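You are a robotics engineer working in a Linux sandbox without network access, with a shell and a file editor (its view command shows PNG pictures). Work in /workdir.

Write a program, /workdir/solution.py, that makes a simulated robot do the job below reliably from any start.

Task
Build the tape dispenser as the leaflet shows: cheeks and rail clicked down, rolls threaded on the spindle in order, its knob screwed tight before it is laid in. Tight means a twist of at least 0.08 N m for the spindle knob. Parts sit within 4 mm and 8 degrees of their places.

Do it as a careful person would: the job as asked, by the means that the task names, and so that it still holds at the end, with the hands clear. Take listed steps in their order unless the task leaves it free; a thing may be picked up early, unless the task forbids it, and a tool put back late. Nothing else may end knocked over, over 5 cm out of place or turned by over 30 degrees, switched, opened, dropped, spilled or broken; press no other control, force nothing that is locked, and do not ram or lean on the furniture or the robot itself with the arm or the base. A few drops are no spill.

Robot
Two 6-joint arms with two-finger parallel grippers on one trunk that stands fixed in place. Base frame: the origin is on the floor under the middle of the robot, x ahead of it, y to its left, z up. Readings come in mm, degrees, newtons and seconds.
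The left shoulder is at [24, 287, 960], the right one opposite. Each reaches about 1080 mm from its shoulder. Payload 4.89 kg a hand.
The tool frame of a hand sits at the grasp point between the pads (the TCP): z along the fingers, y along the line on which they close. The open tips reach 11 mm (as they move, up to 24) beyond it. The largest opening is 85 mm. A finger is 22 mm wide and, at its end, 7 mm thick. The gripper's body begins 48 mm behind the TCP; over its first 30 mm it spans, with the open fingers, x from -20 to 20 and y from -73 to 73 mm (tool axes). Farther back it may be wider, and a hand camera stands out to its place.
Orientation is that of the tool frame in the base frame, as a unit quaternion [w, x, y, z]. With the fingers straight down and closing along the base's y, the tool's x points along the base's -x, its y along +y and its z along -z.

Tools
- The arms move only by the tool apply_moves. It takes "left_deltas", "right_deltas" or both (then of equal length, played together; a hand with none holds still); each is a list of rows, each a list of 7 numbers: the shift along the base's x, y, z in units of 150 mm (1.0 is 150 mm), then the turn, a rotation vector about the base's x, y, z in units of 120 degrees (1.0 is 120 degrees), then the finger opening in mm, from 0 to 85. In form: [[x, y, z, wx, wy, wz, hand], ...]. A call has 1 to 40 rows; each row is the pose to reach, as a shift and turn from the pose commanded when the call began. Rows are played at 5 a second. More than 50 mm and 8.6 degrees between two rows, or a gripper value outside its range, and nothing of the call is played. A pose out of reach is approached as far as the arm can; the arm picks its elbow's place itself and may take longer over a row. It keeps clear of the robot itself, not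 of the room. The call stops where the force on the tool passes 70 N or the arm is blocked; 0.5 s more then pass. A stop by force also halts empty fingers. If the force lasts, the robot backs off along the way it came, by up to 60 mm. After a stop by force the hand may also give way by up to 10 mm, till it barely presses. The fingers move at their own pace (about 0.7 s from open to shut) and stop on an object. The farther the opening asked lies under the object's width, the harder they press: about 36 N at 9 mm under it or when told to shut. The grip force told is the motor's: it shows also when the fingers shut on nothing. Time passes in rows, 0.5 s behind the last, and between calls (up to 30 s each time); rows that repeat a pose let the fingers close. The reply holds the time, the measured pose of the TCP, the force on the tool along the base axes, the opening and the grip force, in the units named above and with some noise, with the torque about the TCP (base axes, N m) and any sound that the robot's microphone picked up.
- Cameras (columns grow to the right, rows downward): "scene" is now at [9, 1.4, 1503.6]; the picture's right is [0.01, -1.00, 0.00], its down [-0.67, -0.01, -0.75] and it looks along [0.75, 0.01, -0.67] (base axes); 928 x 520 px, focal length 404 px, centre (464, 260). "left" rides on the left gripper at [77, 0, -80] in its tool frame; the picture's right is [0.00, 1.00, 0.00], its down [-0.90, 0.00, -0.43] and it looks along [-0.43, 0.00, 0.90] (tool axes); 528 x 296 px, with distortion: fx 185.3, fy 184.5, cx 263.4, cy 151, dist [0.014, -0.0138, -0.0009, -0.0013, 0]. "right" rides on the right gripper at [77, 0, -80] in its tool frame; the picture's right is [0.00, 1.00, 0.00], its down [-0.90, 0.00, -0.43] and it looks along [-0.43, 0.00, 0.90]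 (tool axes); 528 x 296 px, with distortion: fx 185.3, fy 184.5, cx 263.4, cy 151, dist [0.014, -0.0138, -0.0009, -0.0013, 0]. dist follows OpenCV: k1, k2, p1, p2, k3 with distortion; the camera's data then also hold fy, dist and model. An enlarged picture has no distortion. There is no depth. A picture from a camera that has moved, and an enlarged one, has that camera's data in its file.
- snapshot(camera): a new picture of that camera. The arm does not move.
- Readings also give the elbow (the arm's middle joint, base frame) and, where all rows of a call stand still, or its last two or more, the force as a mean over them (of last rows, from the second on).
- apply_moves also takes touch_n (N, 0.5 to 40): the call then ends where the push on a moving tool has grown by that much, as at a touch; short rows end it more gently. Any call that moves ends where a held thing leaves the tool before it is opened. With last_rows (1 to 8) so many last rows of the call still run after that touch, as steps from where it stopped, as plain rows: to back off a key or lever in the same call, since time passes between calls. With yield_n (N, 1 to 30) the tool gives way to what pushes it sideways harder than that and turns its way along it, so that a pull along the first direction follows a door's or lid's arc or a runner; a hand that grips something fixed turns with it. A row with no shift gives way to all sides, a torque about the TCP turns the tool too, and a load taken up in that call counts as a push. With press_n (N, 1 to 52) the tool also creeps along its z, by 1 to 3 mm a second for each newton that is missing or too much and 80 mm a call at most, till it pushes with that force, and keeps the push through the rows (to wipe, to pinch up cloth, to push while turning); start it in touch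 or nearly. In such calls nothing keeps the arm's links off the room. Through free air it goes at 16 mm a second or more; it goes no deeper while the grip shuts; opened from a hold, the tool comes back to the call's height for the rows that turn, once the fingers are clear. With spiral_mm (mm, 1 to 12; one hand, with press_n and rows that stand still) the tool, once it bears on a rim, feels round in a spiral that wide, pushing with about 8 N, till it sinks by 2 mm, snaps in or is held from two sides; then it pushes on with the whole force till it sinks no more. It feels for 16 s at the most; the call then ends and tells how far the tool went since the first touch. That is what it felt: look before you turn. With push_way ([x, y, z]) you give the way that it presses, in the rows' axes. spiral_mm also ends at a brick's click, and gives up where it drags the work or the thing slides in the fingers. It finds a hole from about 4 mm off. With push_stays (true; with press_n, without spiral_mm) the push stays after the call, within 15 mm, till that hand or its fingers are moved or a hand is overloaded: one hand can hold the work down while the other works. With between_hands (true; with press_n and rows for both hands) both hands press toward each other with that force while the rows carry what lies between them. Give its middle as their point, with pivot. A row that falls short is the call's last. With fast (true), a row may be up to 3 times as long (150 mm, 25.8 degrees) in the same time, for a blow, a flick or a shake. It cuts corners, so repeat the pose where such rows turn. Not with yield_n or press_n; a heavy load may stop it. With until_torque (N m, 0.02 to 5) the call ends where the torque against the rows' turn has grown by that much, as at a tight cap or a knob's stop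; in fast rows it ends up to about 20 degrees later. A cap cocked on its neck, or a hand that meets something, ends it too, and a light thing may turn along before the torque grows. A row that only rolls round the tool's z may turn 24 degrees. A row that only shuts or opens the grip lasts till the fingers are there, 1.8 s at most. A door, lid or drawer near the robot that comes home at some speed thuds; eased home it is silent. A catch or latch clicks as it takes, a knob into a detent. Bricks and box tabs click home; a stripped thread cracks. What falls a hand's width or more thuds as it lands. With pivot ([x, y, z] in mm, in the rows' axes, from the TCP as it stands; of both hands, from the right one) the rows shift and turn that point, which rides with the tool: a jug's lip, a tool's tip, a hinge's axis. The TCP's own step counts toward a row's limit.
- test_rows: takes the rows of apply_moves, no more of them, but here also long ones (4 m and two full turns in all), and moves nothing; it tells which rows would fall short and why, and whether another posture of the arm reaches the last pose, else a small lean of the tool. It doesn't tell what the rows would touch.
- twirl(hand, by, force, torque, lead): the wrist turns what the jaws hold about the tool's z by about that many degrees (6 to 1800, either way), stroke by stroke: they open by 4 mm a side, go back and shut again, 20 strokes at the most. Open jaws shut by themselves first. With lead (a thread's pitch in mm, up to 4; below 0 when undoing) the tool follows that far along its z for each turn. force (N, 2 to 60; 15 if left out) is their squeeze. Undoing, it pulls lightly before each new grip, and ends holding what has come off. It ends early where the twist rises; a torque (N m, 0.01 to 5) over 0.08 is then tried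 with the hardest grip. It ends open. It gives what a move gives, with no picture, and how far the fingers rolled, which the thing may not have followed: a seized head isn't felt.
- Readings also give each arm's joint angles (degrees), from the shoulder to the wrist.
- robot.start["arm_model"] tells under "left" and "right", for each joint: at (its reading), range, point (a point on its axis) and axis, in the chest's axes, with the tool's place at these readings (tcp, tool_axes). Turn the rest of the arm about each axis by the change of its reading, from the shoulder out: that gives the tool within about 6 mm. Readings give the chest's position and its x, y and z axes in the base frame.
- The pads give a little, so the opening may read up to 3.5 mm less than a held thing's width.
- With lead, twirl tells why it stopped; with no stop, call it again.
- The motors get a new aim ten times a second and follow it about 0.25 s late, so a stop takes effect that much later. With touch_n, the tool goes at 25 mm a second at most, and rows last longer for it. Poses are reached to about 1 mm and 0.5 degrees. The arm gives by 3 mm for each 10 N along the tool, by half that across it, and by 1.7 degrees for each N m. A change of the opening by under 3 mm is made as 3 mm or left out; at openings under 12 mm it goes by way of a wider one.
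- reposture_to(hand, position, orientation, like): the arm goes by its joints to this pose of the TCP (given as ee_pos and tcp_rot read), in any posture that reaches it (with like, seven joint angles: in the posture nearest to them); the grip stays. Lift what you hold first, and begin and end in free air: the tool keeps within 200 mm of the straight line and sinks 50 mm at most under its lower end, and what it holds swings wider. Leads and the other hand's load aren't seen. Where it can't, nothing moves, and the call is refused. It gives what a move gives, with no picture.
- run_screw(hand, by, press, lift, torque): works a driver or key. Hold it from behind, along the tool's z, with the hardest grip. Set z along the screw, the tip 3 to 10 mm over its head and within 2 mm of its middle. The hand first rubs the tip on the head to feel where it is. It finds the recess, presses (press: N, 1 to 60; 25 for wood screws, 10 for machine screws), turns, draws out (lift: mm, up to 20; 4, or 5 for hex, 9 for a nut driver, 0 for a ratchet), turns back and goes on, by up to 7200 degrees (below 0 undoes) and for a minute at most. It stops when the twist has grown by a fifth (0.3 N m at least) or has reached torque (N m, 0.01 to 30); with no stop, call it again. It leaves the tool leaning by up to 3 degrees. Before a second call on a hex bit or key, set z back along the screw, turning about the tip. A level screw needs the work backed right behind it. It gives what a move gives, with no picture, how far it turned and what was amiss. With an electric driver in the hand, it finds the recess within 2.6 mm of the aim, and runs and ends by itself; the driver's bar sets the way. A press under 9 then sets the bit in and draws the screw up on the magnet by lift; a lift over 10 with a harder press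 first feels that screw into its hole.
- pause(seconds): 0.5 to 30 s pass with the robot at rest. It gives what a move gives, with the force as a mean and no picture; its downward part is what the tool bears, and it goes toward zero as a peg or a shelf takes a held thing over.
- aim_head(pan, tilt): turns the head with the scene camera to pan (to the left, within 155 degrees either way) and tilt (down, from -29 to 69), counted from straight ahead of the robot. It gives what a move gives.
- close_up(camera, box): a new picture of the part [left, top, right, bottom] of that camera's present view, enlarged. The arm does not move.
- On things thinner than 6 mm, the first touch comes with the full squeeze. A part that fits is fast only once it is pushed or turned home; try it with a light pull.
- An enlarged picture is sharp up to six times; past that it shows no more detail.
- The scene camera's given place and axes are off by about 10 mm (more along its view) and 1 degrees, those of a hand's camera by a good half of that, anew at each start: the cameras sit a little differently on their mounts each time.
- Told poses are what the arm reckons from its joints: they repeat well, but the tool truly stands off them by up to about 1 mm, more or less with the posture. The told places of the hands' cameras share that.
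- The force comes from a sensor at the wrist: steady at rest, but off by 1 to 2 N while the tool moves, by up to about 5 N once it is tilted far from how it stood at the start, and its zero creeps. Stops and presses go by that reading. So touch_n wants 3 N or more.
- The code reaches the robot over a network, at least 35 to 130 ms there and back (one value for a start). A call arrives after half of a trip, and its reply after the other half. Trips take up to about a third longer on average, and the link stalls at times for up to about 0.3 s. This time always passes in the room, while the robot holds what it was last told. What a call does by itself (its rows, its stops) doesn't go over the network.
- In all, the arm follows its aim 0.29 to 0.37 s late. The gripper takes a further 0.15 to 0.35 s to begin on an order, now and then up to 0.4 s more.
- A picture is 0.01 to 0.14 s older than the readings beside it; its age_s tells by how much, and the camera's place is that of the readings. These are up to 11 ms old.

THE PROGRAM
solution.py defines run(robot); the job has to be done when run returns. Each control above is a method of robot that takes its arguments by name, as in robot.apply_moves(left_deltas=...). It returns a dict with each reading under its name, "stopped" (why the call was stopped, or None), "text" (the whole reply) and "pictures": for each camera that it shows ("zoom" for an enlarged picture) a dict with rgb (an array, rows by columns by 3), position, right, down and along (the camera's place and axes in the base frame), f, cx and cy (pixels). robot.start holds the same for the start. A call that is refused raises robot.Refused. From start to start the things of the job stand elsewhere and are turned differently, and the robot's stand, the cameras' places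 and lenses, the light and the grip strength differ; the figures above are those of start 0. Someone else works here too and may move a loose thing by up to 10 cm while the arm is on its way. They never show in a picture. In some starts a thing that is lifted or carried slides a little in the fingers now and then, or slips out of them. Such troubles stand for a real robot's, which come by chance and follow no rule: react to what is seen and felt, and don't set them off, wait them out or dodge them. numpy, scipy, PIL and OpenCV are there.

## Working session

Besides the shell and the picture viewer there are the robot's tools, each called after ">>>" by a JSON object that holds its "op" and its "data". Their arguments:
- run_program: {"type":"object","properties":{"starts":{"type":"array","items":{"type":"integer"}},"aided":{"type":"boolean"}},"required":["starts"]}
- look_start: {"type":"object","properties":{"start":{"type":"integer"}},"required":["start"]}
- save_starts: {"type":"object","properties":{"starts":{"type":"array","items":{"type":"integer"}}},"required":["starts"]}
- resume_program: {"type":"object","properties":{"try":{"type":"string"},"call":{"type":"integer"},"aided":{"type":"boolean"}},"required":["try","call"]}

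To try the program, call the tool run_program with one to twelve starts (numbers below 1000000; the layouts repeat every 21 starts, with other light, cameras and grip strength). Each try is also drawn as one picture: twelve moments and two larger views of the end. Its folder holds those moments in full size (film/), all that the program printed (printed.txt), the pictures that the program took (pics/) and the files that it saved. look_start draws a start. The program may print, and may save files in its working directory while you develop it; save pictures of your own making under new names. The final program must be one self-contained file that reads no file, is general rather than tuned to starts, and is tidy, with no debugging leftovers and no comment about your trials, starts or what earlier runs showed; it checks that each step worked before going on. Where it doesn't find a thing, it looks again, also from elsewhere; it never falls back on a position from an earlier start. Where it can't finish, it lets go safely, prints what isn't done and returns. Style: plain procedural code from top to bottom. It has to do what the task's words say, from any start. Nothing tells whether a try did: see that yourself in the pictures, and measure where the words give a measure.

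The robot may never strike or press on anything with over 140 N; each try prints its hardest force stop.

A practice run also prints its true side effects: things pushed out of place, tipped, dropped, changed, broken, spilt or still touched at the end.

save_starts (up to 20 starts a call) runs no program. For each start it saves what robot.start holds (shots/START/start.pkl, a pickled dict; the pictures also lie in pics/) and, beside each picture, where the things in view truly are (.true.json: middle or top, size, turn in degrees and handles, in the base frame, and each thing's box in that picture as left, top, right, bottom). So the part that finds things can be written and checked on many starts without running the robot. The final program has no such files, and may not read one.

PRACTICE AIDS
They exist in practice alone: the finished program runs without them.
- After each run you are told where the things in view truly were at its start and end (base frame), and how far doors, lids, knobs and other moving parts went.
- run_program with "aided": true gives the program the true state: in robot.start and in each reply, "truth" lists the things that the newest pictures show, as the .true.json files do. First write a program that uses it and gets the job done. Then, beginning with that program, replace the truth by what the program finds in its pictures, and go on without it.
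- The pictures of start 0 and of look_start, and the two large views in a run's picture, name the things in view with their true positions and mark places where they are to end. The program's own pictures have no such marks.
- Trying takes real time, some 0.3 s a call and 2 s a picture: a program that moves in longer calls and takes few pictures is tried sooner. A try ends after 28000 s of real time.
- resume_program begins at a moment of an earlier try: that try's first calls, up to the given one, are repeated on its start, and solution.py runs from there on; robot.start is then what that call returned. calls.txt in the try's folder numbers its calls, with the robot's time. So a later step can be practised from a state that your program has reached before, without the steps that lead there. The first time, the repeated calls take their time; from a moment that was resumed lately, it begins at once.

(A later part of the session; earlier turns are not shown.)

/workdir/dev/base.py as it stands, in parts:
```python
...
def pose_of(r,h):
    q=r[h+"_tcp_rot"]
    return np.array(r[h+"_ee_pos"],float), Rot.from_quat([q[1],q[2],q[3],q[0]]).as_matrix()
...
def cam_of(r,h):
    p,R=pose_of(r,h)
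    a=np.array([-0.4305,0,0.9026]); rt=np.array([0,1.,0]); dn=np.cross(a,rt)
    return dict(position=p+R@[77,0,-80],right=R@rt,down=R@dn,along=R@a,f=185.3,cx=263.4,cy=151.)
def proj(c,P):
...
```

>>> {"op": "run_program", "data": {"starts": [0], "aided": true}}

```text
start 0: the program crashed; ended at 29 s after 27 calls; force stops 0; side effects: none; picture: runs/004_start0/film.png
truly, at the start (base frame, mm): dispenser base middle [968.0, 4.0, 755.0], turned -85.0 degrees; tape spindle middle [859.0, 18.0, 809.0], turned -135.0 degrees; pink tape roll middle [912.0, -177.0, 747.0], turned 11.0 degrees; orange tape roll middle [845.0, -69.0, 747.0], turned -108.0 degrees; yellow tape roll middle [940.0, -280.0, 747.0], turned 46.0 degrees; green tape roll middle [759.0, -73.0, 747.0], turned 88.0 degrees; teal tape roll middle [731.0, -243.0, 747.0], turned 18.0 degrees; purple tape roll middle [773.0, -157.0, 747.0], turned -5.0 degrees; dispenser cheek middle [823.0, 139.0, 747.0], turned 111.0 degrees; dispenser cheek middle [770.0, 38.0, 747.0], turned -143.0 degrees; tape rail middle [966.0, 326.0, 747.0], turned 169.0 degrees; spindle knob middle [730.0, 123.0, 756.0], turned -52.0 degrees; green ink cartridge middle [755.0, 350.0, 775.0], turned -180.0 degrees; red pen barrel middle [805.0, 350.0, 805.0], turned 180.0 degrees; red ink cartridge middle [755.0, 400.0, 775.0], turned -180.0 degrees; blue pen barrel middle [805.0, 400.0, 805.0], turned 180.0 degrees
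truly, at the end (base frame, mm): dispenser base middle [968.0, 4.0, 755.0], turned -85.0 degrees; tape spindle middle [859.0, 18.0, 809.0], turned -135.0 degrees; pink tape roll middle [912.0, -177.0, 747.0], turned 11.0 degrees; orange tape roll middle [845.0, -69.0, 747.0], turned -108.0 degrees; yellow tape roll middle [940.0, -280.0, 747.0], turned 46.0 degrees; green tape roll middle [759.0, -73.0, 747.0], turned 88.0 degrees; teal tape roll middle [731.0, -243.0, 747.0], turned 18.0 degrees; purple tape roll middle [773.0, -157.0, 747.0], turned -5.0 degrees; dispenser cheek middle [823.0, 139.0, 747.0], turned 111.0 degrees; dispenser cheek middle [770.0, 38.0, 747.0], turned -143.0 degrees; tape rail middle [966.0, 326.0, 747.0], turned 169.0 degrees; spindle knob middle [730.0, 123.0, 756.0], turned -52.0 degrees; red ink cartridge middle [755.0, 400.0, 775.0], turned -180.0 degrees; green ink cartridge middle [755.0, 350.0, 775.0], turned -180.0 degrees; blue ink cartridge middle [755.0, 450.0, 775.0], turned -180.0 degrees; blue pen barrel middle [805.0, 400.0, 805.0], turned 180.0 degrees
go left [ 500  400 1100] err [-0.5  0.2 -0.5] [-0.23 -0.11  0.  ] None real 0.6 [] [-15.3, -9.7, 0.0, 105.1, 95.5, 89.8, -15.3]
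[0.05689499 0.99838017 0.        ]
go right [ 560.  -30. 1010.] err [ -0.2 -14.5   1.4] [-2.13 -4.41  4.76] None real 1.2 [] [0.0, 20.6, 0.0, 114.9, 99.6, 2.4, 91.5]
go right [ 560.  -30. 1010.] err [-0.3  0.5  0.1] [ 0.01  0.24 -0.13] None real 0.9 [] [1.7, 45.9, 0.0, 106.0, 241.8, 5.1, 131.9]
go right [ 560.  -30. 1010.] err [-0.2  0.5  0.1] [-0.08 -0.3  -0.1 ] None real 0.4 [] [1.7, 45.9, 0.0, 105.9, 242.2, 5.1, 131.8]
go right [ 560.  -30. 1010.] err [ 0.6 -0.5  0. ] [-0.08 -0.3  -0.1 ] None real 0.4 [] [1.6, 46.0, 0.0, 105.8, 242.1, 5.0, 131.8]
go right [ 557 -327 1036] err [  2.9 293.6 -26.4] [ 86.1   30.34 -34.49] None real 0.4 [] [1.3, 44.8, 0.0, 108.0, 235.0, 3.9, 123.6]
go left [805.1  38.  838.6] err [-15.56  17.9   13.16] [-0.25 -1.6  -0.06] None real 0.9 [] [15.2, 76.8, 0.0, 5.1, 58.7, 83.8, 13.7]
go left [765.1 123.  837.6] err [-0.76  0.3   0.06] [ 0.11  0.16 -0.03] None real 0.3 [] [11.2, 61.8, 0.0, 37.4, 73.9, 85.3, 10.1]
go left [770.   62.5 922.9] err [ 0.27  0.32 -0.09] [-0.23  0.09  0.12] None real 0.6 [] [14.6, 36.5, 0.0, 94.8, 171.0, 82.2, -9.0]
go left [ 500  400 1100] err [ 0.  -0.5 -0.1] [-0.11 -0.23 -0.23] None real 0.8 [] [-15.1, -9.7, 0.0, 105.2, 95.7, 89.8, -15.3]
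go right [794.1 -73.  819.6] err [-231.36   38.7   188.16] [ 74.57  10.55 -51.55] None real 0.5 [] [1.2, 42.7, 0.0, 111.3, 222.8, 3.5, 110.3]
Traceback (most recent call last):
  File "solution.py", line 61, in run
    aim(robot,'right',[759,-73,755],170,[0,0,-1],[0,1,0]); zoom(robot,'right',[759,-73,755],28)
                                                           ~~~~^^^^^^^^^^^^^^^^^^^^^^^^^^^^^^^^
  File "solution.py", line 35, in zoom
    return robot.close_up(camera=cam,box=[float(x) for x in (u[0]-k*1.784,u[1]-k,u[0]+k*1.784,u[1]+k)])
           ~~~~~~~~~~~~~~^^^^^^^^^^^^^^^^^^^^^^^^^^^^^^^^^^^^^^^^^^^^^^^^^^^^^^^^^^^^^^^^^^^^^^^^^^^^^^
Refused: 408.8547419013138 is not a number from 0 to 296
```

```bash
cd /workdir; cat > tmp/mont.py <<'EOF'
import sys
from PIL import Image, ImageDraw
out,cols,w=sys.argv[1],int(sys.argv[2]),int(sys.argv[3]); fs=sys.argv[4:]
h=int(w*296/528); rows=(len(fs)+cols-1)//cols
W=Image.new('RGB',(cols*w,rows*h))
for i,f in enumerate(fs):
    im=Image.open(f).convert('RGB').resize((w,h),Image.LANCZOS)
    ImageDraw.Draw(im).text((3,3),f.split('/')[-1][:-4],fill=(0,255,255))
    W.paste(im,((i%cols)*w,(i//cols)*h))
W.save(out)
EOF
ls runs/004_start0/pics/*zoom.png; python3 tmp/mont.py tmp/m.png 2 700 $(ls runs/004_start0/pics/*zoom.png | head -4); python3 tmp/mont.py tmp/m2.png 3 528 $(ls runs/004_start0/pics/*zoom.png | tail -n +5)
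```

```text
runs/004_start0/pics/004_zoom.png
runs/004_start0/pics/006_zoom.png
runs/004_start0/pics/009_zoom.png
runs/004_start0/pics/011_zoom.png
runs/004_start0/pics/013_zoom.png
runs/004_start0/pics/014_zoom.png
runs/004_start0/pics/015_zoom.png
runs/004_start0/pics/016_zoom.png
runs/004_start0/pics/017_zoom.png
runs/004_start0/pics/018_zoom.png
runs/004_start0/pics/021_zoom.png
runs/004_start0/pics/023_zoom.png
runs/004_start0/pics/025_zoom.png
runs/004_start0/pics/026_zoom.png
runs/004_start0/pics/027_zoom.png
```

View /workdir/tmp/m.png

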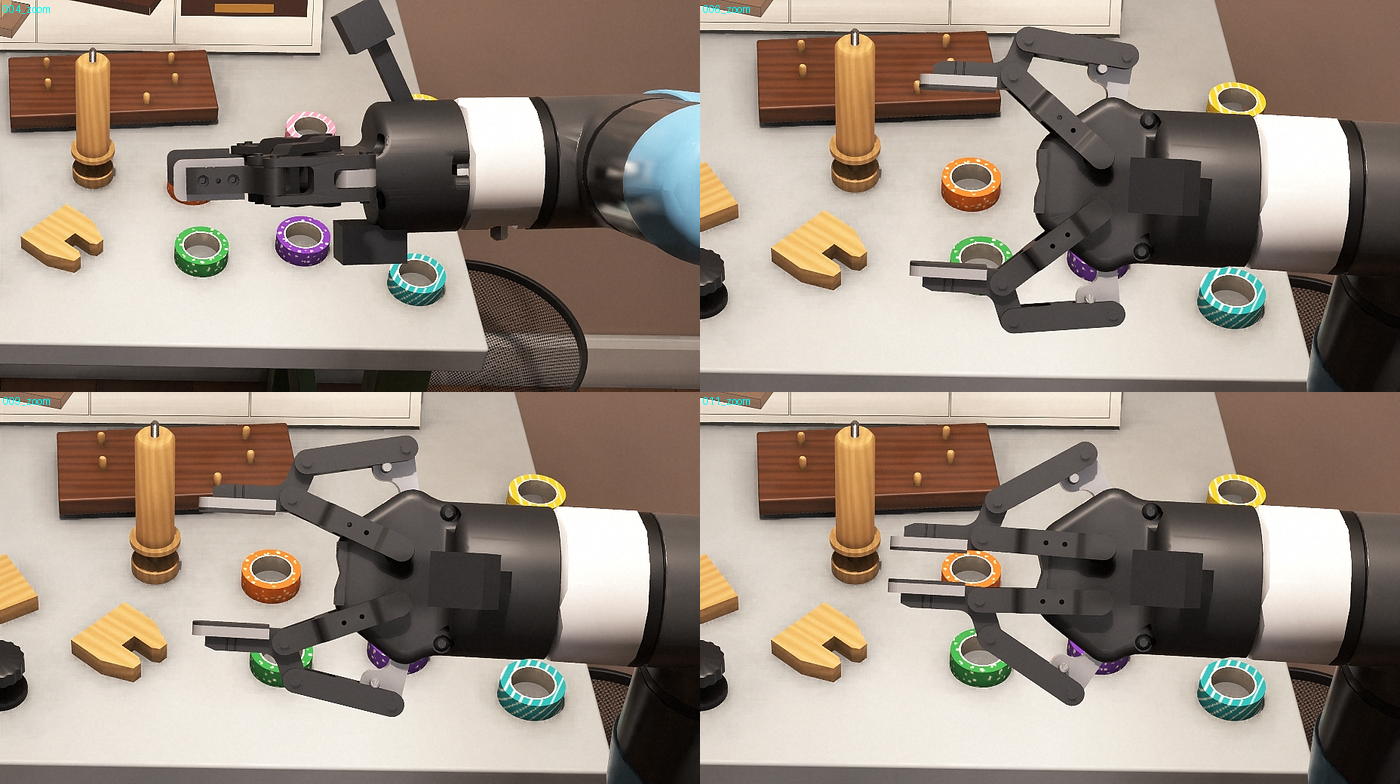

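View /workdir/tmp/m2.png

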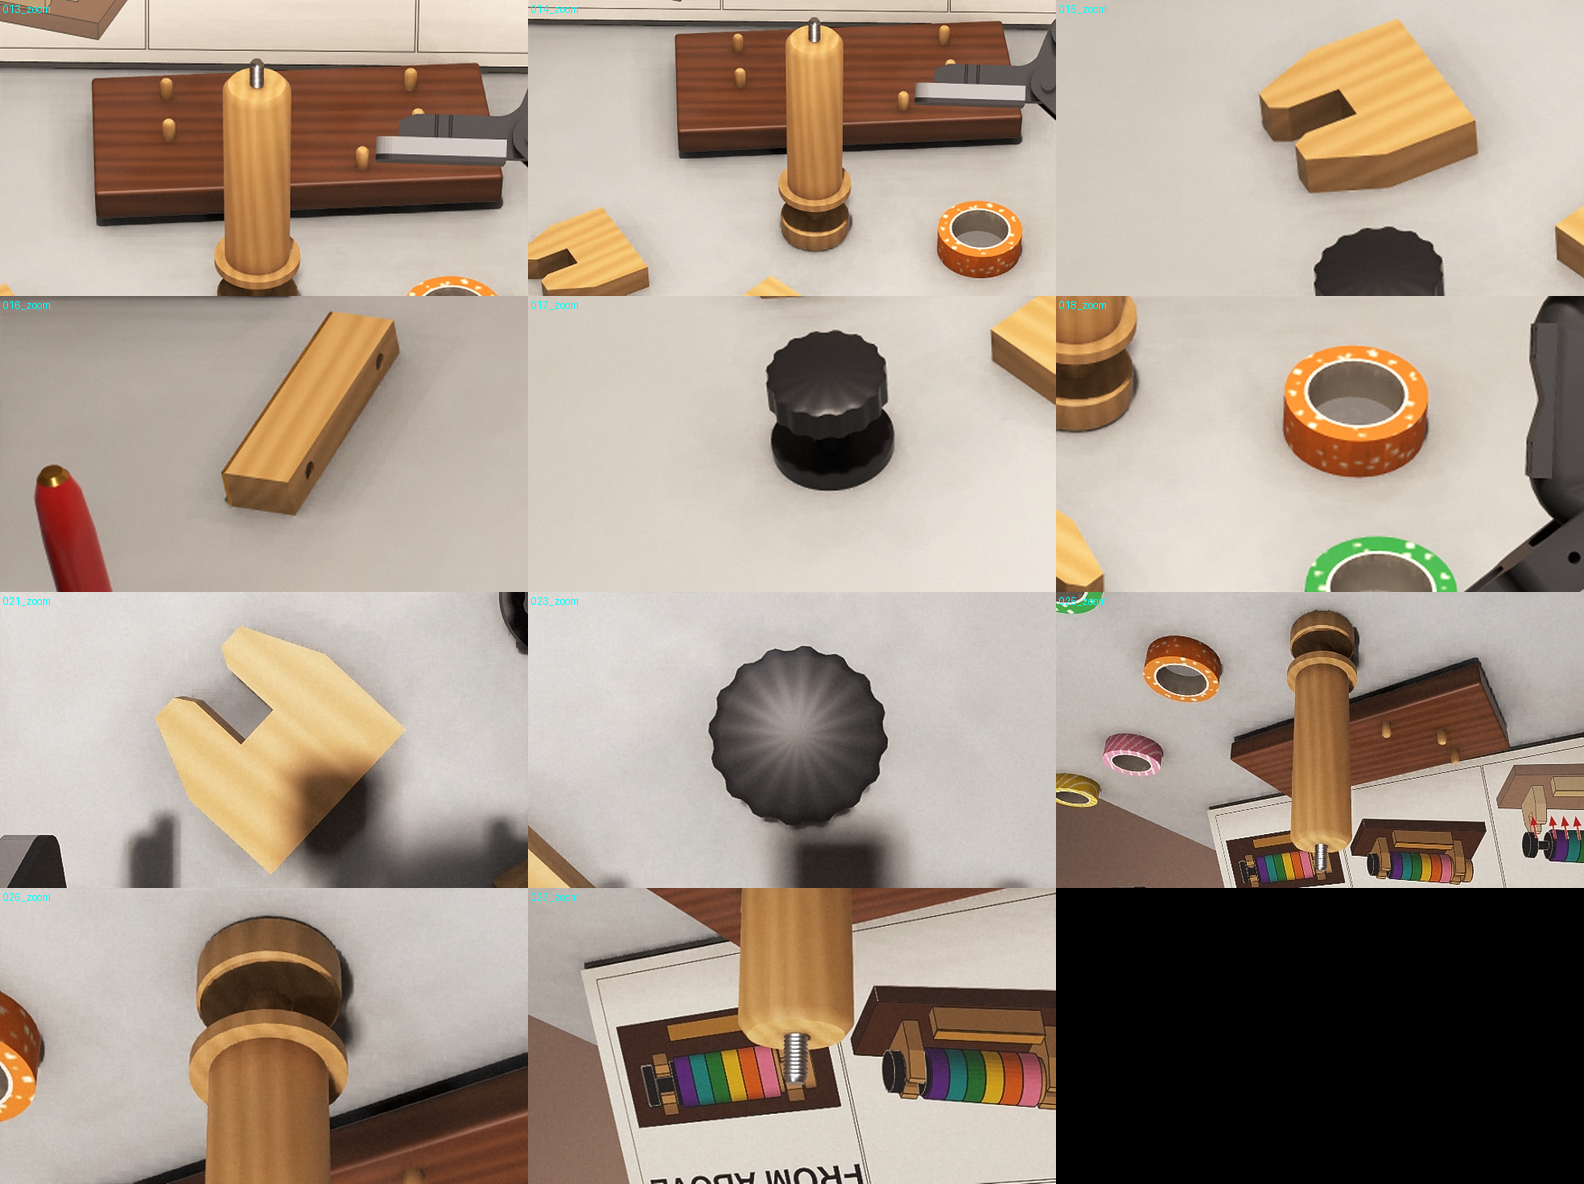

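```bash
cd /workdir; cat > tmp/meas.py <<'EOF'
import json,numpy as np,cv2
def load(f):
    c={k:(np.array(v) if isinstance(v,list) else v) for k,v in json.load(open(f+'.json')).items()}
    c['rgb']=cv2.imread(f+'.png')[:,:,::-1].copy(); return c
def ray(c,u):
    u=np.atleast_2d(np.array(u,float))
    return c['along']+np.outer((u[:,0]-c['cx'])/c['f'],c['right'])+np.outer((u[:,1]-c['cy'])/c['f'],c['down'])
def onz(c,u,z):
    d=ray(c,u); return c['position']+d*((z-c['position'][2])/d[:,2])[:,None]
def proj(c,P):
    d=np.atleast_2d(P)-c['position']; w=d@c['along']
    return np.stack([c['cx']+c['f']*(d@c['right'])/w,c['cy']+c['f']*(d@c['down'])/w],-1)
def ortho(c,O,a,b,ra,rb,k):
    A,B=np.meshgrid(np.arange(ra[0],ra[1],1/k),np.arange(rb[1],rb[0],-1/k))
    P=np.array(O)+A[...,None]*np.array(a)+B[...,None]*np.array(b)
    u=proj(c,P.reshape(-1,3)).reshape(*A.shape,2).astype(np.float32)
    im=cv2.remap(c['rgb'],u[...,0],u[...,1],cv2.INTER_CUBIC).copy()
    for x in range(int(np.ceil(ra[0]/5)*5),ra[1],5):
        X=int(round((x-ra[0])*k)); im[::4,X]=(0,255,255) if x%10==0 else (0,120,255)
        if x%10==0: cv2.putText(im,str(x),(X+2,10),0,0.35,(255,0,0))
    for y in range(int(np.ceil(rb[0]/5)*5)+5,rb[1],5):
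        Y=int(round((rb[1]-y)*k)); im[Y,::4]=(0,255,255) if y%10==0 else (0,120,255)
        if y%10==0: cv2.putText(im,str(y),(2,Y-2),0,0.35,(255,0,0))
    return im
EOF
python3 - <<'EOF'
import sys; sys.path.insert(0,'tmp')
from meas import *
c=load('runs/004_start0/pics/021_zoom'); print({k:v for k,v in c.items() if k!='rgb'})
U=[(271,282),(406,138),(326,63),(243,34),(222,50),(222,63),(273,117),(241,151),(187,104),(173,104),(155,127),(189,207)]
P=onz(c,U,754)[:,:2]; a=P[1]-P[0]; print(np.linalg.norm(a)); s=54/np.linalg.norm(a); a/=np.linalg.norm(a); b=np.array([-a[1],a[0]])
print(np.round(((P-(P[0]+P[1])/2)@np.array([a,b]).T)*s,1))
# spindle side views
ims=[]
for n,rb in (('026',(-5,60)),('027',(95,160))):
    c=load(f'runs/004_start0/pics/{n}_zoom')
    v=np.array([859,18,0.])-c['position']; v[2]=0; v/=np.linalg.norm(v)
    ims.append(ortho(c,[859,18,740],[v[1],-v[0],0],[0,0,1],(-35,35),rb,9))
cv2.imwrite('tmp/m.png',np.hstack(ims)[:,:,::-1])
EOF
```

```text
{'position': array([751.2,  56.5, 955.3]), 'right': array([ 0.0021,  1.    , -0.0026]), 'down': array([ 0.9996, -0.002 ,  0.0265]), 'along': array([ 0.0265, -0.0027, -0.9996]), 'f': 748.1, 'cx': 327.7, 'cy': 100.4, 'age_s': 0.025}
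53.45947226200516
[[-27.   -0. ]
 [ 27.   -0. ]
 [ 27.1  29.8]
 [ 17.4  51.7]
 [ 10.4  52.9]
 [  7.8  50.5]
 [  6.5  30.4]
 [ -6.3  30.4]
 [ -6.9  49.9]
 [ -9.5  52.7]
 [-17.4  52. ]
 [-27.2  30.4]]
```

View /workdir/tmp/m.png

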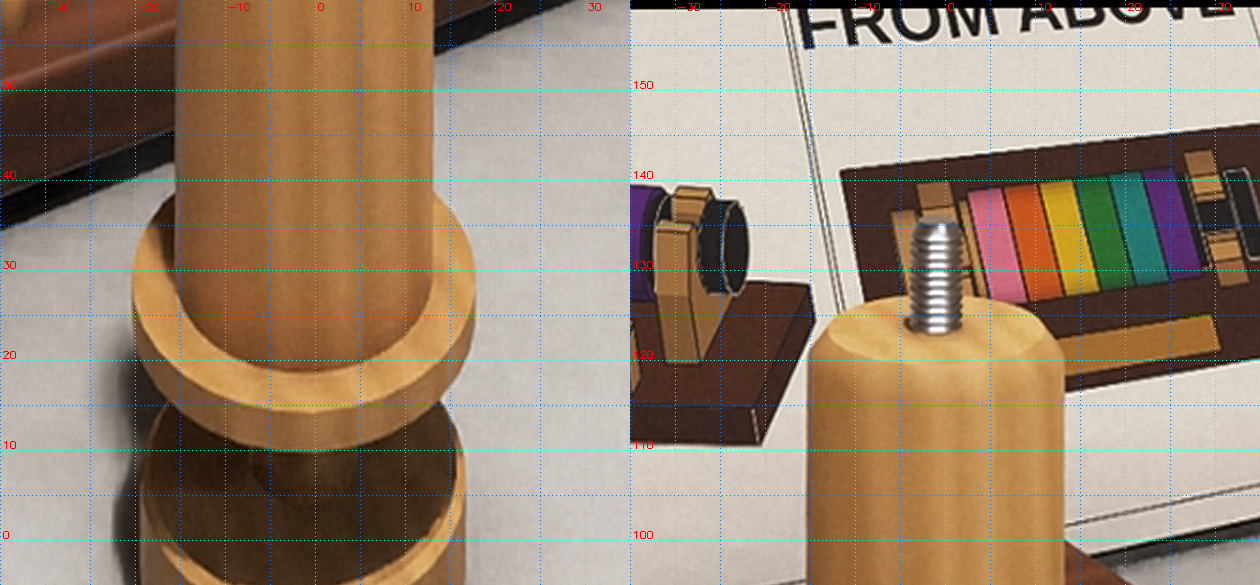

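```bash
cd /workdir; python3 - <<'EOF'
import sys; sys.path.insert(0,'tmp')
from meas import *
im=cv2.imread('runs/002_start0/pics/005_zoom.png')
k=6
H=cv2.getPerspectiveTransform(np.float32([(327,201),(736,205),(727,398),(323,394)]),np.float32([(5,5),(195,5),(195,95),(5,95)])*k)
o=cv2.warpPerspective(im,H,(200*k,100*k),flags=cv2.INTER_CUBIC)
for x in range(-90,100,10):
    o[::4,(x+100)*k]=(255,255,0); cv2.putText(o,str(x),((x+100)*k+2,12),0,0.4,(0,0,255))
for y in range(-40,50,10):
    o[(50-y)*k,::4]=(255,255,0); cv2.putText(o,str(y),(2,(50-y)*k),0,0.4,(0,0,255))
cv2.imwrite('tmp/m.png',o)
EOF
```

```text
(no output)
```

View /workdir/tmp/m.png

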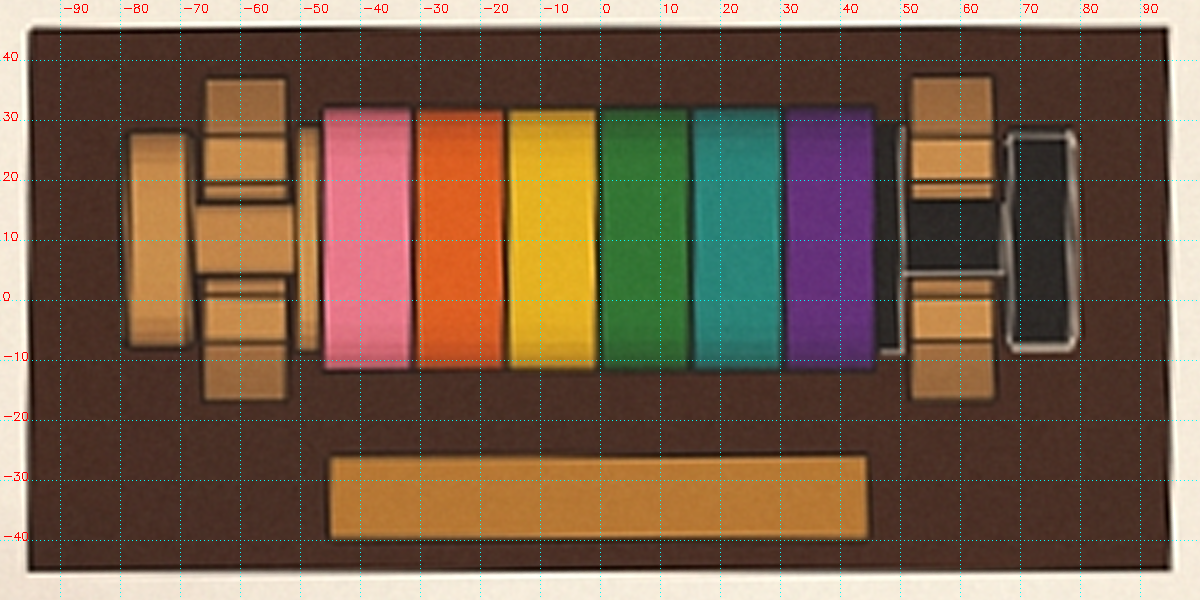

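```bash
cd /workdir; cat > dev/kin.py <<'EOF'
import numpy as np
from scipy.spatial.transform import Rotation as Rot
UP=np.array([0,0,1.])
MIRROR=np.diag([1.,-1,1,1])
def fk(hand,q):
    a,b,c,d,e,f=np.radians(q)
    r=np.array([np.cos(a),-np.sin(a),0]); n=np.array([np.sin(a),np.cos(a),0])
    sh=np.array([60,420,960.])-138*n
    el=sh+425*(np.sin(b)*r+np.cos(b)*UP)
    w1=el+131*n+392*(np.sin(b+c)*r+np.cos(b+c)*UP)
    ph=b+c-d; a5=np.cos(ph)*r-np.sin(ph)*UP
    z=-np.cos(e)*n+np.sin(e)*np.cross(n,a5)
    x=-a5*np.cos(f)+np.cross(z,a5)*np.sin(f)
    T=np.eye(4); T[:3,0]=x; T[:3,1]=np.cross(z,x); T[:3,2]=z; T[:3,3]=w1-127*n+100*a5+242*z
    return T if hand=='left' else MIRROR@T@MIRROR
def ik(hand,T):
    if hand=='right': T=MIRROR@T@MIRROR
    x,z=T[:3,0],T[:3,2]; w=T[:3,3]-242*z-[60,420,960]
    a=-np.arctan2(w[1],w[0])-np.arcsin(134/np.hypot(w[0],w[1]))
    r=np.array([np.cos(a),-np.sin(a),0]); n=np.array([np.sin(a),np.cos(a),0])
    e=np.arccos(-z@n); a5=np.cross(z,n)/np.sin(e)
    ph=np.arctan2(-a5[2],a5@r); u=w-100*a5; rho,h=u@r,u[2]
    c=np.arccos((rho*rho+h*h-425**2-392**2)/(2*425*392))
    b=np.arctan2(rho,h)-np.arctan2(392*np.sin(c),425+392*np.cos(c))
    return np.degrees([a,b,c,b+c-ph,e,np.arctan2(x@np.cross(z,a5),-x@a5)])
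EOF
python3 - <<'EOF'
import sys,pickle; sys.path.insert(0,'dev')
from kin import *
for s in range(20):
    st=pickle.load(open(f'shots/{s}/start.pkl','rb'))
    o=[]
    for h in ('left','right'):
        q=np.delete(st[h+'_joint angles'],2); T=fk(h,q)
        o.append(f"{np.round(st[h+'_ee_pos']).astype(int)} {np.round(T[:3,3]-st[h+'_ee_pos'],1)} {np.abs(ik(h,T)-q).max():.0e} {np.round(q).astype(int)}")
    print(s,*o,st['head pan, tilt'],round(st['pictures']['scene']['f']),round(st['pictures']['left']['f']),round(st['pictures']['right']['f']))
print(st['pictures']['left']['dist'],st['pictures']['left']['cx'],st['pictures']['left']['cy'],st['pictures']['left']['rgb'].shape)
for s in range(5):
  st=pickle.load(open(f'shots/{s}/start.pkl','rb'))
  for h in ('left','right'):
    q=st[h+'_tcp_rot']; R=Rot.from_quat([*q[1:],q[0]]).as_matrix(); c=st['pictures'][h]
    print(np.round(R.T@(c['position']-st[h+'_ee_pos']),1),np.round(R.T@c['along'],3),np.round(R.T@c['right'],3))
EOF
```

```text
0 [ 540  152 1039] [0.3 0.5 0.6] 3e-14 [ 15   7  98 105  90  15] [ 557 -328 1036] [-0.2  0.3 -0.2] 4e-15 [ -5   1 104 106  90  -5] [0.8, 41.8] 404 185 185
1 [528 188 995] [-0.2  0.2  0.1] 1e-14 [ 12   6 106 112  90  12] [ 543 -305 1011] [0.  0.5 0.1] 1e-14 [ -2   1 108 110  90  -2] [-5.2, 44.7] 427 185 185
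2 [ 512  229 1072] [-0.2  0.3 -0.3] 1e-14 [  7  -2 102 100  90   7] [ 522 -204  988] [-0.2  0.2  0. ] 3e-14 [ 10   4 109 113  90  10] [0.5, 43.6] 358 185 185
3 [ 540  152 1083] [0.  0.2 0.5] 1e-14 [15  6 92 98 90 15] [ 620 -363 1027] [-0.2 -0.3  0.3] 1e-14 [ -8   9  97 106  90  -8] [-7.9, 52.8] 321 185 185
4 [ 511  232 1049] [0.3 0.1 0.1] 3e-14 [  7  -1 105 104  90   7] [ 622 -200 1028] [-0.3  0.6  0.1] 3e-14 [  9  15  90 105  90   9] [9.1, 41.7] 401 185 185
5 [ 673  213 1050] [-0.   0.5  0.4] 3e-14 [  7  20  80 100  90   7] [ 720 -316 1002] [-0.3 -0.  -0.7] 3e-14 [ -3  24  81 105  90  -3] [0.5, 42.9] 333 185 185
6 [ 646  276 1008] [0.4 0.1 0.5] 3e-14 [  1  16  92 108  90   1] [ 562 -197 1009] [ 0.  -0.4  0.6] 3e-14 [ 10   8 101 109  90  10] [-7.1, 53.4] 373 185 185
7 [ 629  145 1009] [0.2 0.3 1. ] 4e-15 [ 14  19  87 106  90  14] [ 695 -312 1050] [-0.  -0.1  0.4] 1e-14 [ -2  20  80 100  90  -2] [-3.2, 42.3] 316 185 185
8 [ 572  180 1038] [ 0.3 -0.  -0.2] 1e-14 [ 11  10  95 105  90  12] [ 530 -318 1027] [ 0.4 -0.4 -0. ] 1e-14 [ -4  -2 109 107  90  -4] [-3.5, 42.3] 362 185 185
9 [ 530  320 1063] [-0.   0.2  0. ] 1e-14 [ -4  -3 105 102  90  -4] [ 593 -231 1040] [0.2 0.6 0.8] 1e-14 [  6   9  95 104  90   6] [3.1, 42.9] 332 185 185
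10 [ 608  327 1043] [ 0.1 -0.3  0.7] 1e-14 [ -4   8  96 104  90  -4] [ 627 -291 1020] [ 0.5  0.1 -0. ] 1e-14 [  0  12  94 107  90   0] [-4.6, 45.1] 382 185 185
11 [ 588  164 1029] [ 0.2  0.6 -0.3] 1e-14 [ 13  13  93 105  90  13] [ 692 -316 1018] [0.2 0.1 0.6] 1e-14 [ -3  20  84 105  90  -3] [-6.2, 44.7] 323 185 185
12 [ 672  430 1051] [-0.2 -0.1  0. ] 1e-14 [-14  15  86 101  90 -14] [ 534 -169 1036] [0.1 0.5 0.1] 4e-15 [ 14   6 100 106  90  14] [-0.6, 45.5] 318 185 185
13 [ 630  228 1081] [0.5 0.3 0. ] 3e-14 [ 6 13 84 97 90  6] [ 626 -255 1076] [ 0.4 -0.2  0.7] 6e-15 [ 3 12 87 98 90  3] [-2.8, 55.3] 365 185 185
14 [ 580  274 1072] [0.  0.2 0.8] 2e-15 [  1   5  95 100  90   1] [ 716 -352  996] [0.3 0.3 0.3] 1e-14 [ -6  24  83 107  90  -6] [9.0, 44.2] 359 185 185
15 [ 686  316 1029] [0.2 0.3 0.6] 4e-14 [ -3  19  84 103  90  -3] [ 546 -127 1025] [ 0.   0.3 -0.3] 1e-14 [ 18  10  96 106  90  18] [20.4, 36.0] 362 185 185
16 [ 691  388 1066] [-0.2 -0.1 -0.6] 3e-14 [-9 18 81 98 90 -9] [ 604 -181 1038] [-0.2  0.5 -0.1] 3e-14 [ 11  13  90 104  90  11] [8.4, 42.9] 362 185 185
17 [628 194 993] [-0.5 -0.1  0.2] 1e-14 [  9  17  92 110  90   9] [ 520 -209 1053] [-0.5  0.3 -0.7] 1e-14 [  9   1 102 103  90   9] [-4.5, 42.1] 385 185 185
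18 [ 623  287 1072] [ 0.4  0.3 -0.2] 3e-14 [  0  10  89 100  90   0] [ 530 -182 1047] [ 0.2 -0.3 -0.3] 2e-14 [ 12   4 100 104  90  12] [3.6, 51.1] 365 185 185
19 [ 692  375 1025] [-0.1  0.1 -0.3] 4e-15 [ -8  19  85 104  90  -8] [ 576 -163  985] [ 0.4 -0.2  0.3] 1e-14 [ 13  13  99 112  90  13] [3.4, 52.0] 430 185 185
[ 0.014  -0.0138 -0.0009 -0.0013  0.    ] 263.4 151.0 (296, 528, 3)
[ 77.3   0.  -79.2] [-0.43   0.002  0.903] [ 0.001  1.    -0.002]
[ 76.4   0.6 -79.7] [-0.43   0.002  0.903] [ 0.     1.    -0.002]
[ 76.7  -0.2 -79.7] [-0.43   0.001  0.903] [-0.001  1.    -0.002]
[ 77.8  -0.2 -79.6] [-0.431  0.001  0.902] [ 0.     1.    -0.001]
[ 76.9  -0.2 -79.1] [-0.431 -0.001  0.902] [-0.     1.     0.001]
[ 77.7   0.1 -79.5] [-0.43  -0.002  0.903] [-0.002  1.     0.001]
[ 76.7  -0.4 -79.5] [-0.43   0.     0.903] [ 0.001  1.    -0.   ]
[ 77.6   0.4 -79.7] [-0.429  0.     0.903] [ 0.001  1.    -0.   ]
[ 76.7   0.2 -79.1] [-0.43  -0.001  0.903] [-0.001  1.     0.001]
[ 76.8  -0.8 -79.6] [-0.431 -0.002  0.902] [-0.001  1.     0.001]
```

```bash
cd /workdir; cat dev/base.py dev/kin.py > solution.py; cat >> solution.py <<'EOF'
def rows_for(h,T0,Ts,g):
    return [[*map(float,(T[:3,3]-T0[:3,3])/150),*map(float,Rot.from_matrix(T[:3,:3]@T0[:3,:3].T).as_rotvec(degrees=True)/120),g] for T in Ts]
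def T_of(r,h):
    T=np.eye(4); T[:3,3],T[:3,:3]=pose_of(r,h); return T
def run(robot):
    r=robot.start
    kw={}
    for h in ('left','right'):
        T0=T_of(r,h); q0=ik(h,T0); q1=np.array([-8,-22,112,90,90,-8.])
        kw[h+'_deltas']=rows_for(h,T0,[fk(h,q0+(q1-q0)*k/14) for k in range(1,15)],85)
    r=robot.apply_moves(**kw); print(r['left_ee_pos'],r['right_ee_pos'],r['stopped'])
    c=robot.snapshot(camera='scene')['pictures']['scene']
    P=np.mean([t['centre'] for t in robot.start['truth']['things']] if isinstance(robot.start['truth'],dict) else [t['centre'] for t in robot.start['truth']],0)
    u=proj(c,P)
    for dx in (-1,0,1):
        for dy in (-0.5,0.5):
            x,y=u[0]+dx*220,u[1]+dy*130
            robot.close_up(camera='scene',box=[float(v) for v in (x-133,y-74.5,x+133,y+74.5)])
    if abs(robot.start['left_ee_pos'][0]-539.6)<0.01:
        for k in range(8):
            if k<4: r=robot.pause(seconds=0.5)
            else: r=robot.apply_moves(left_deltas=[[1/150,0,0,0,0,0,85]])
            c=robot.snapshot(camera='left')
            print(r['left_ee_pos'],r['left_tcp_rot'],c['pictures']['left']['position'],c['pictures']['left']['along'],r['left_contact_force'],r['left_ft_torque'],list(c))
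EOF
```

```text
(no output)
```

>>> {"op": "run_program", "data": {"starts": [0,3,7], "aided": true}}

```text
start 0: the program ran to its end; ended at 12 s after 24 calls; force stops 0; side effects: none; picture: runs/005_start0/film.png
truly, at the start (base frame, mm): dispenser base middle [968.0, 4.0, 755.0], turned -85.0 degrees; tape spindle middle [859.0, 18.0, 809.0], turned -135.0 degrees; pink tape roll middle [912.0, -177.0, 747.0], turned 11.0 degrees; orange tape roll middle [845.0, -69.0, 747.0], turned -108.0 degrees; yellow tape roll middle [940.0, -280.0, 747.0], turned 46.0 degrees; green tape roll middle [759.0, -73.0, 747.0], turned 88.0 degrees; teal tape roll middle [731.0, -243.0, 747.0], turned 18.0 degrees; purple tape roll middle [773.0, -157.0, 747.0], turned -5.0 degrees; dispenser cheek middle [823.0, 139.0, 747.0], turned 111.0 degrees; dispenser cheek middle [770.0, 38.0, 747.0], turned -143.0 degrees; tape rail middle [966.0, 326.0, 747.0], turned 169.0 degrees; spindle knob middle [730.0, 123.0, 756.0], turned -52.0 degrees; green ink cartridge middle [755.0, 350.0, 775.0], turned -180.0 degrees; red pen barrel middle [805.0, 350.0, 805.0], turned 180.0 degrees; red ink cartridge middle [755.0, 400.0, 775.0], turned -180.0 degrees; blue pen barrel middle [805.0, 400.0, 805.0], turned 180.0 degrees
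truly, at the end (base frame, mm): dispenser base middle [968.0, 4.0, 755.0], turned -85.0 degrees; tape spindle middle [859.0, 18.0, 809.0], turned -135.0 degrees; pink tape roll middle [912.0, -177.0, 747.0], turned 11.0 degrees; orange tape roll middle [845.0, -69.0, 747.0], turned -108.0 degrees; yellow tape roll middle [940.0, -280.0, 747.0], turned 46.0 degrees; green tape roll middle [759.0, -73.0, 747.0], turned 88.0 degrees; teal tape roll middle [731.0, -243.0, 747.0], turned 18.0 degrees; purple tape roll middle [773.0, -157.0, 747.0], turned -5.0 degrees; dispenser cheek middle [823.0, 139.0, 747.0], turned 111.0 degrees; dispenser cheek middle [770.0, 38.0, 747.0], turned -143.0 degrees; tape rail middle [966.0, 326.0, 747.0], turned 169.0 degrees; spindle knob middle [730.0, 123.0, 756.0], turned -52.0 degrees
[407.8, 333.7, 1111.7] [408.1, -333.8, 1111.7] None
[408.1, 333.6, 1111.6] [0.0, 0.0, 1.0, 0.0] [ 331.   333.7 1190.9] [ 0.43    0.0017 -0.9028] [-0.4, -1.0, 0.1] [0.13, -0.06, 0.0] ['stopped', 'text', 'taken', 'truth', 'pictures']
[408.1, 333.6, 1111.6] [0.0, 0.0, 1.0, 0.0] [ 331.   333.7 1190.9] [ 0.43    0.0017 -0.9028] [-0.4, -1.1, -0.3] [0.15, -0.06, 0.0] ['stopped', 'text', 'taken', 'truth', 'pictures']
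[408.1, 333.6, 1111.6] [0.0, 0.0, 1.0, 0.0] [ 331.   333.7 1190.9] [ 0.43    0.0017 -0.9028] [-0.5, -0.8, -0.2] [0.11, -0.07, 0.0] ['stopped', 'text', 'taken', 'truth', 'pictures']
[408.1, 333.6, 1111.6] [0.0, 0.0, 1.0, 0.0] [ 331.   333.7 1190.9] [ 0.43    0.0017 -0.9028] [-0.6, -1.1, -0.3] [0.15, -0.1, 0.0] ['stopped', 'text', 'taken', 'truth', 'pictures']
[409.3, 333.7, 1111.5] [0.0, 0.0, 1.0, 0.0] [ 332.2  333.5 1190.8] [ 0.4301  0.0018 -0.9028] [-0.3, -0.7, -0.4] [0.1, -0.04, 0.0] ['stopped', 'text', 'taken', 'truth', 'pictures']
[410.2, 333.7, 1111.4] [0.0, 0.0, 1.0, 0.0] [ 333.1  333.9 1190.9] [ 0.4302  0.0019 -0.9027] [-0.6, -0.6, 0.3] [0.09, -0.09, 0.01] ['stopped', 'text', 'taken', 'truth', 'pictures']
[411.3, 333.7, 1111.6] [0.0, 0.0, 1.0, 0.0] [ 333.9  333.7 1190.7] [ 0.4302  0.0017 -0.9028] [-0.8, -0.1, -0.2] [0.02, -0.11, 0.02] ['stopped', 'text', 'taken', 'truth', 'pictures']
[412.2, 333.8, 1111.6] [0.0, 0.0, 1.0, 0.0] [ 335.1  333.6 1190.7] [ 0.4299  0.0018 -0.9029] [-1.2, 0.0, -0.1] [-0.01, -0.17, 0.01] ['stopped', 'text', 'taken', 'truth', 'pictures']

start 3: the program ran to its end; ended at 12 s after 24 calls; force stops 0; side effects: none; picture: runs/005_start3/film.png
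truly, at the start (base frame, mm): dispenser base middle [702.0, -65.0, 755.0], turned -143.0 degrees; tape spindle middle [645.0, 143.0, 809.0], turned 173.0 degrees; pink tape roll middle [624.0, 29.0, 747.0], turned -99.0 degrees; orange tape roll middle [514.0, -217.0, 747.0], turned 117.0 degrees; yellow tape roll middle [615.0, -306.0, 747.0], turned 77.0 degrees; green tape roll middle [513.0, -77.0, 747.0], turned -141.0 degrees; teal tape roll middle [357.0, -87.0, 747.0], turned -27.0 degrees; purple tape roll middle [589.0, -186.0, 747.0], turned 131.0 degrees; dispenser cheek middle [716.0, 256.0, 747.0], turned -111.0 degrees; dispenser cheek middle [787.0, 190.0, 747.0], turned 43.0 degrees; tape rail middle [801.0, 68.0, 747.0], turned -69.0 degrees; spindle knob middle [886.0, 89.0, 756.0], turned 57.0 degrees; leaflet middle [856.0, -159.0, 873.0], turned -134.0 degrees; red pen barrel middle [852.0, 279.0, 805.0], turned 135.0 degrees; green ink cartridge middle [817.0, 315.0, 775.0], turned 135.0 degrees
truly, at the end (base frame, mm): dispenser base middle [702.0, -65.0, 755.0], turned -143.0 degrees; tape spindle middle [645.0, 143.0, 809.0], turned 173.0 degrees; pink tape roll middle [624.0, 29.0, 747.0], turned -99.0 degrees; orange tape roll middle [514.0, -217.0, 747.0], turned 117.0 degrees; yellow tape roll middle [615.0, -306.0, 747.0], turned 77.0 degrees; green tape roll middle [513.0, -77.0, 747.0], turned -141.0 degrees; teal tape roll middle [357.0, -87.0, 747.0], turned -27.0 degrees; purple tape roll middle [589.0, -186.0, 747.0], turned 131.0 degrees; dispenser cheek middle [716.0, 256.0, 747.0], turned -111.0 degrees; dispenser cheek middle [787.0, 190.0, 747.0], turned 43.0 degrees; tape rail middle [801.0, 68.0, 747.0], turned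 -69.0 degrees; spindle knob middle [886.0, 89.0, 756.0], turned 57.0 degrees
[408.4, 333.2, 1111.7] [407.7, -334.0, 1112.0] None
[408.1, 333.3, 1112.1] [0.0, 0.0, 1.0, 0.0] [ 331.3  332.9 1191.5] [ 4.294e-01  3.000e-04 -9.031e-01] [0.7, -0.3, -0.1] [0.05, 0.1, 0.0] ['stopped', 'text', 'taken', 'truth', 'pictures']
[408.1, 333.3, 1112.1] [0.0, 0.0, 1.0, 0.0] [ 331.3  332.9 1191.6] [ 4.295e-01  3.000e-04 -9.031e-01] [0.5, 0.0, 0.1] [0.02, 0.07, 0.0] ['stopped', 'text', 'taken', 'truth', 'pictures']
[408.1, 333.3, 1112.1] [0.0, 0.0, 1.0, 0.0] [ 331.3  332.9 1191.6] [ 4.295e-01  3.000e-04 -9.031e-01] [0.6, 0.0, -0.4] [0.01, 0.08, 0.0] ['stopped', 'text', 'taken', 'truth', 'pictures']
[408.1, 333.3, 1112.1] [0.0, 0.0, 1.0, 0.0] [ 331.3  332.9 1191.6] [ 4.295e-01  3.000e-04 -9.031e-01] [0.7, 0.1, -0.4] [0.0, 0.09, 0.0] ['stopped', 'text', 'taken', 'truth', 'pictures']
[409.4, 332.8, 1112.2] [0.0, 0.0, 1.0, 0.0] [ 332.5  332.7 1191.6] [ 4.294e-01  3.000e-04 -9.031e-01] [0.6, 0.1, 0.3] [-0.01, 0.07, 0.0] ['stopped', 'text', 'taken', 'truth', 'pictures']
[410.6, 334.0, 1112.1] [0.0, 0.0, 1.0, 0.0] [ 333.6  333.6 1191.5] [ 4.294e-01  3.000e-04 -9.032e-01] [0.6, -0.6, 0.6] [0.09, 0.09, 0.0] ['stopped', 'text', 'taken', 'truth', 'pictures']
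[411.5, 333.7, 1112.0] [0.0, 0.0, 1.0, 0.0] [ 334.7  333.5 1191.5] [ 4.294e-01  1.000e-04 -9.031e-01] [1.2, 0.0, 1.2] [0.0, 0.17, 0.01] ['stopped', 'text', 'taken', 'truth', 'pictures']
[412.4, 333.7, 1112.4] [0.0, 0.0, 1.0, 0.0] [ 335.7  333.3 1191.4] [ 4.295e-01  4.000e-04 -9.031e-01] [1.2, -0.3, 1.0] [0.04, 0.18, 0.0] ['stopped', 'text', 'taken', 'truth', 'pictures']

start 7: the program ran to its end; ended at 4 s after 8 calls; force stops 0; side effects: none; picture: runs/005_start7/film.png
truly, at the start (base frame, mm): dispenser base middle [905.0, -117.0, 755.0], turned -93.0 degrees; tape spindle middle [781.0, -301.0, 809.0], turned 154.0 degrees; pink tape roll middle [730.0, -186.0, 747.0], turned -121.0 degrees; orange tape roll middle [780.0, -91.0, 747.0], turned 145.0 degrees; yellow tape roll middle [903.0, -283.0, 747.0], turned -4.0 degrees; green tape roll middle [854.0, -352.0, 747.0], turned 108.0 degrees; teal tape roll middle [812.0, -181.0, 747.0], turned 96.0 degrees; purple tape roll middle [802.0, 41.0, 747.0], turned -31.0 degrees; dispenser cheek middle [713.0, 23.0, 747.0], turned -73.0 degrees; dispenser cheek middle [790.0, 138.0, 747.0], turned 139.0 degrees; tape rail middle [893.0, 103.0, 747.0], turned -29.0 degrees; spindle knob middle [979.0, 189.0, 756.0], turned 100.0 degrees; red pen barrel middle [755.0, 250.0, 805.0], turned 180.0 degrees; green ink cartridge middle [705.0, 250.0, 775.0], turned 180.0 degrees; blue pen barrel middle [755.0, 300.0, 805.0], turned 180.0 degrees; red ink cartridge middle [705.0, 300.0, 775.0], turned 180.0 degrees
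truly, at the end (base frame, mm): dispenser base middle [905.0, -117.0, 755.0], turned -93.0 degrees; tape spindle middle [781.0, -301.0, 809.0], turned 154.0 degrees; pink tape roll middle [730.0, -186.0, 747.0], turned -121.0 degrees; orange tape roll middle [780.0, -91.0, 747.0], turned 145.0 degrees; yellow tape roll middle [903.0, -283.0, 747.0], turned -4.0 degrees; green tape roll middle [854.0, -352.0, 747.0], turned 108.0 degrees; teal tape roll middle [812.0, -181.0, 747.0], turned 96.0 degrees; purple tape roll middle [802.0, 41.0, 747.0], turned -31.0 degrees; dispenser cheek middle [713.0, 23.0, 747.0], turned -73.0 degrees; dispenser cheek middle [790.0, 138.0, 747.0], turned 139.0 degrees; tape rail middle [893.0, 103.0, 747.0], turned -29.0 degrees; spindle knob middle [979.0, 189.0, 756.0], turned 100.0 degrees; blue ink cartridge middle [705.0, 350.0, 775.0], turned 180.0 degrees
[408.0, 333.4, 1112.5] [408.0, -333.1, 1111.8] None
```

```bash
cd /workdir; python3 tmp/mont.py tmp/m.png 3 600 runs/005_start0/pics/002_scene.png runs/005_start0/pics/005_zoom.png runs/005_start0/pics/006_zoom.png runs/005_start3/pics/002_scene.png runs/005_start3/pics/005_zoom.png runs/005_start3/pics/006_zoom.png runs/005_start7/pics/002_scene.png runs/005_start7/pics/005_zoom.png runs/005_start7/pics/006_zoom.png
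```

```text
(no output)
```

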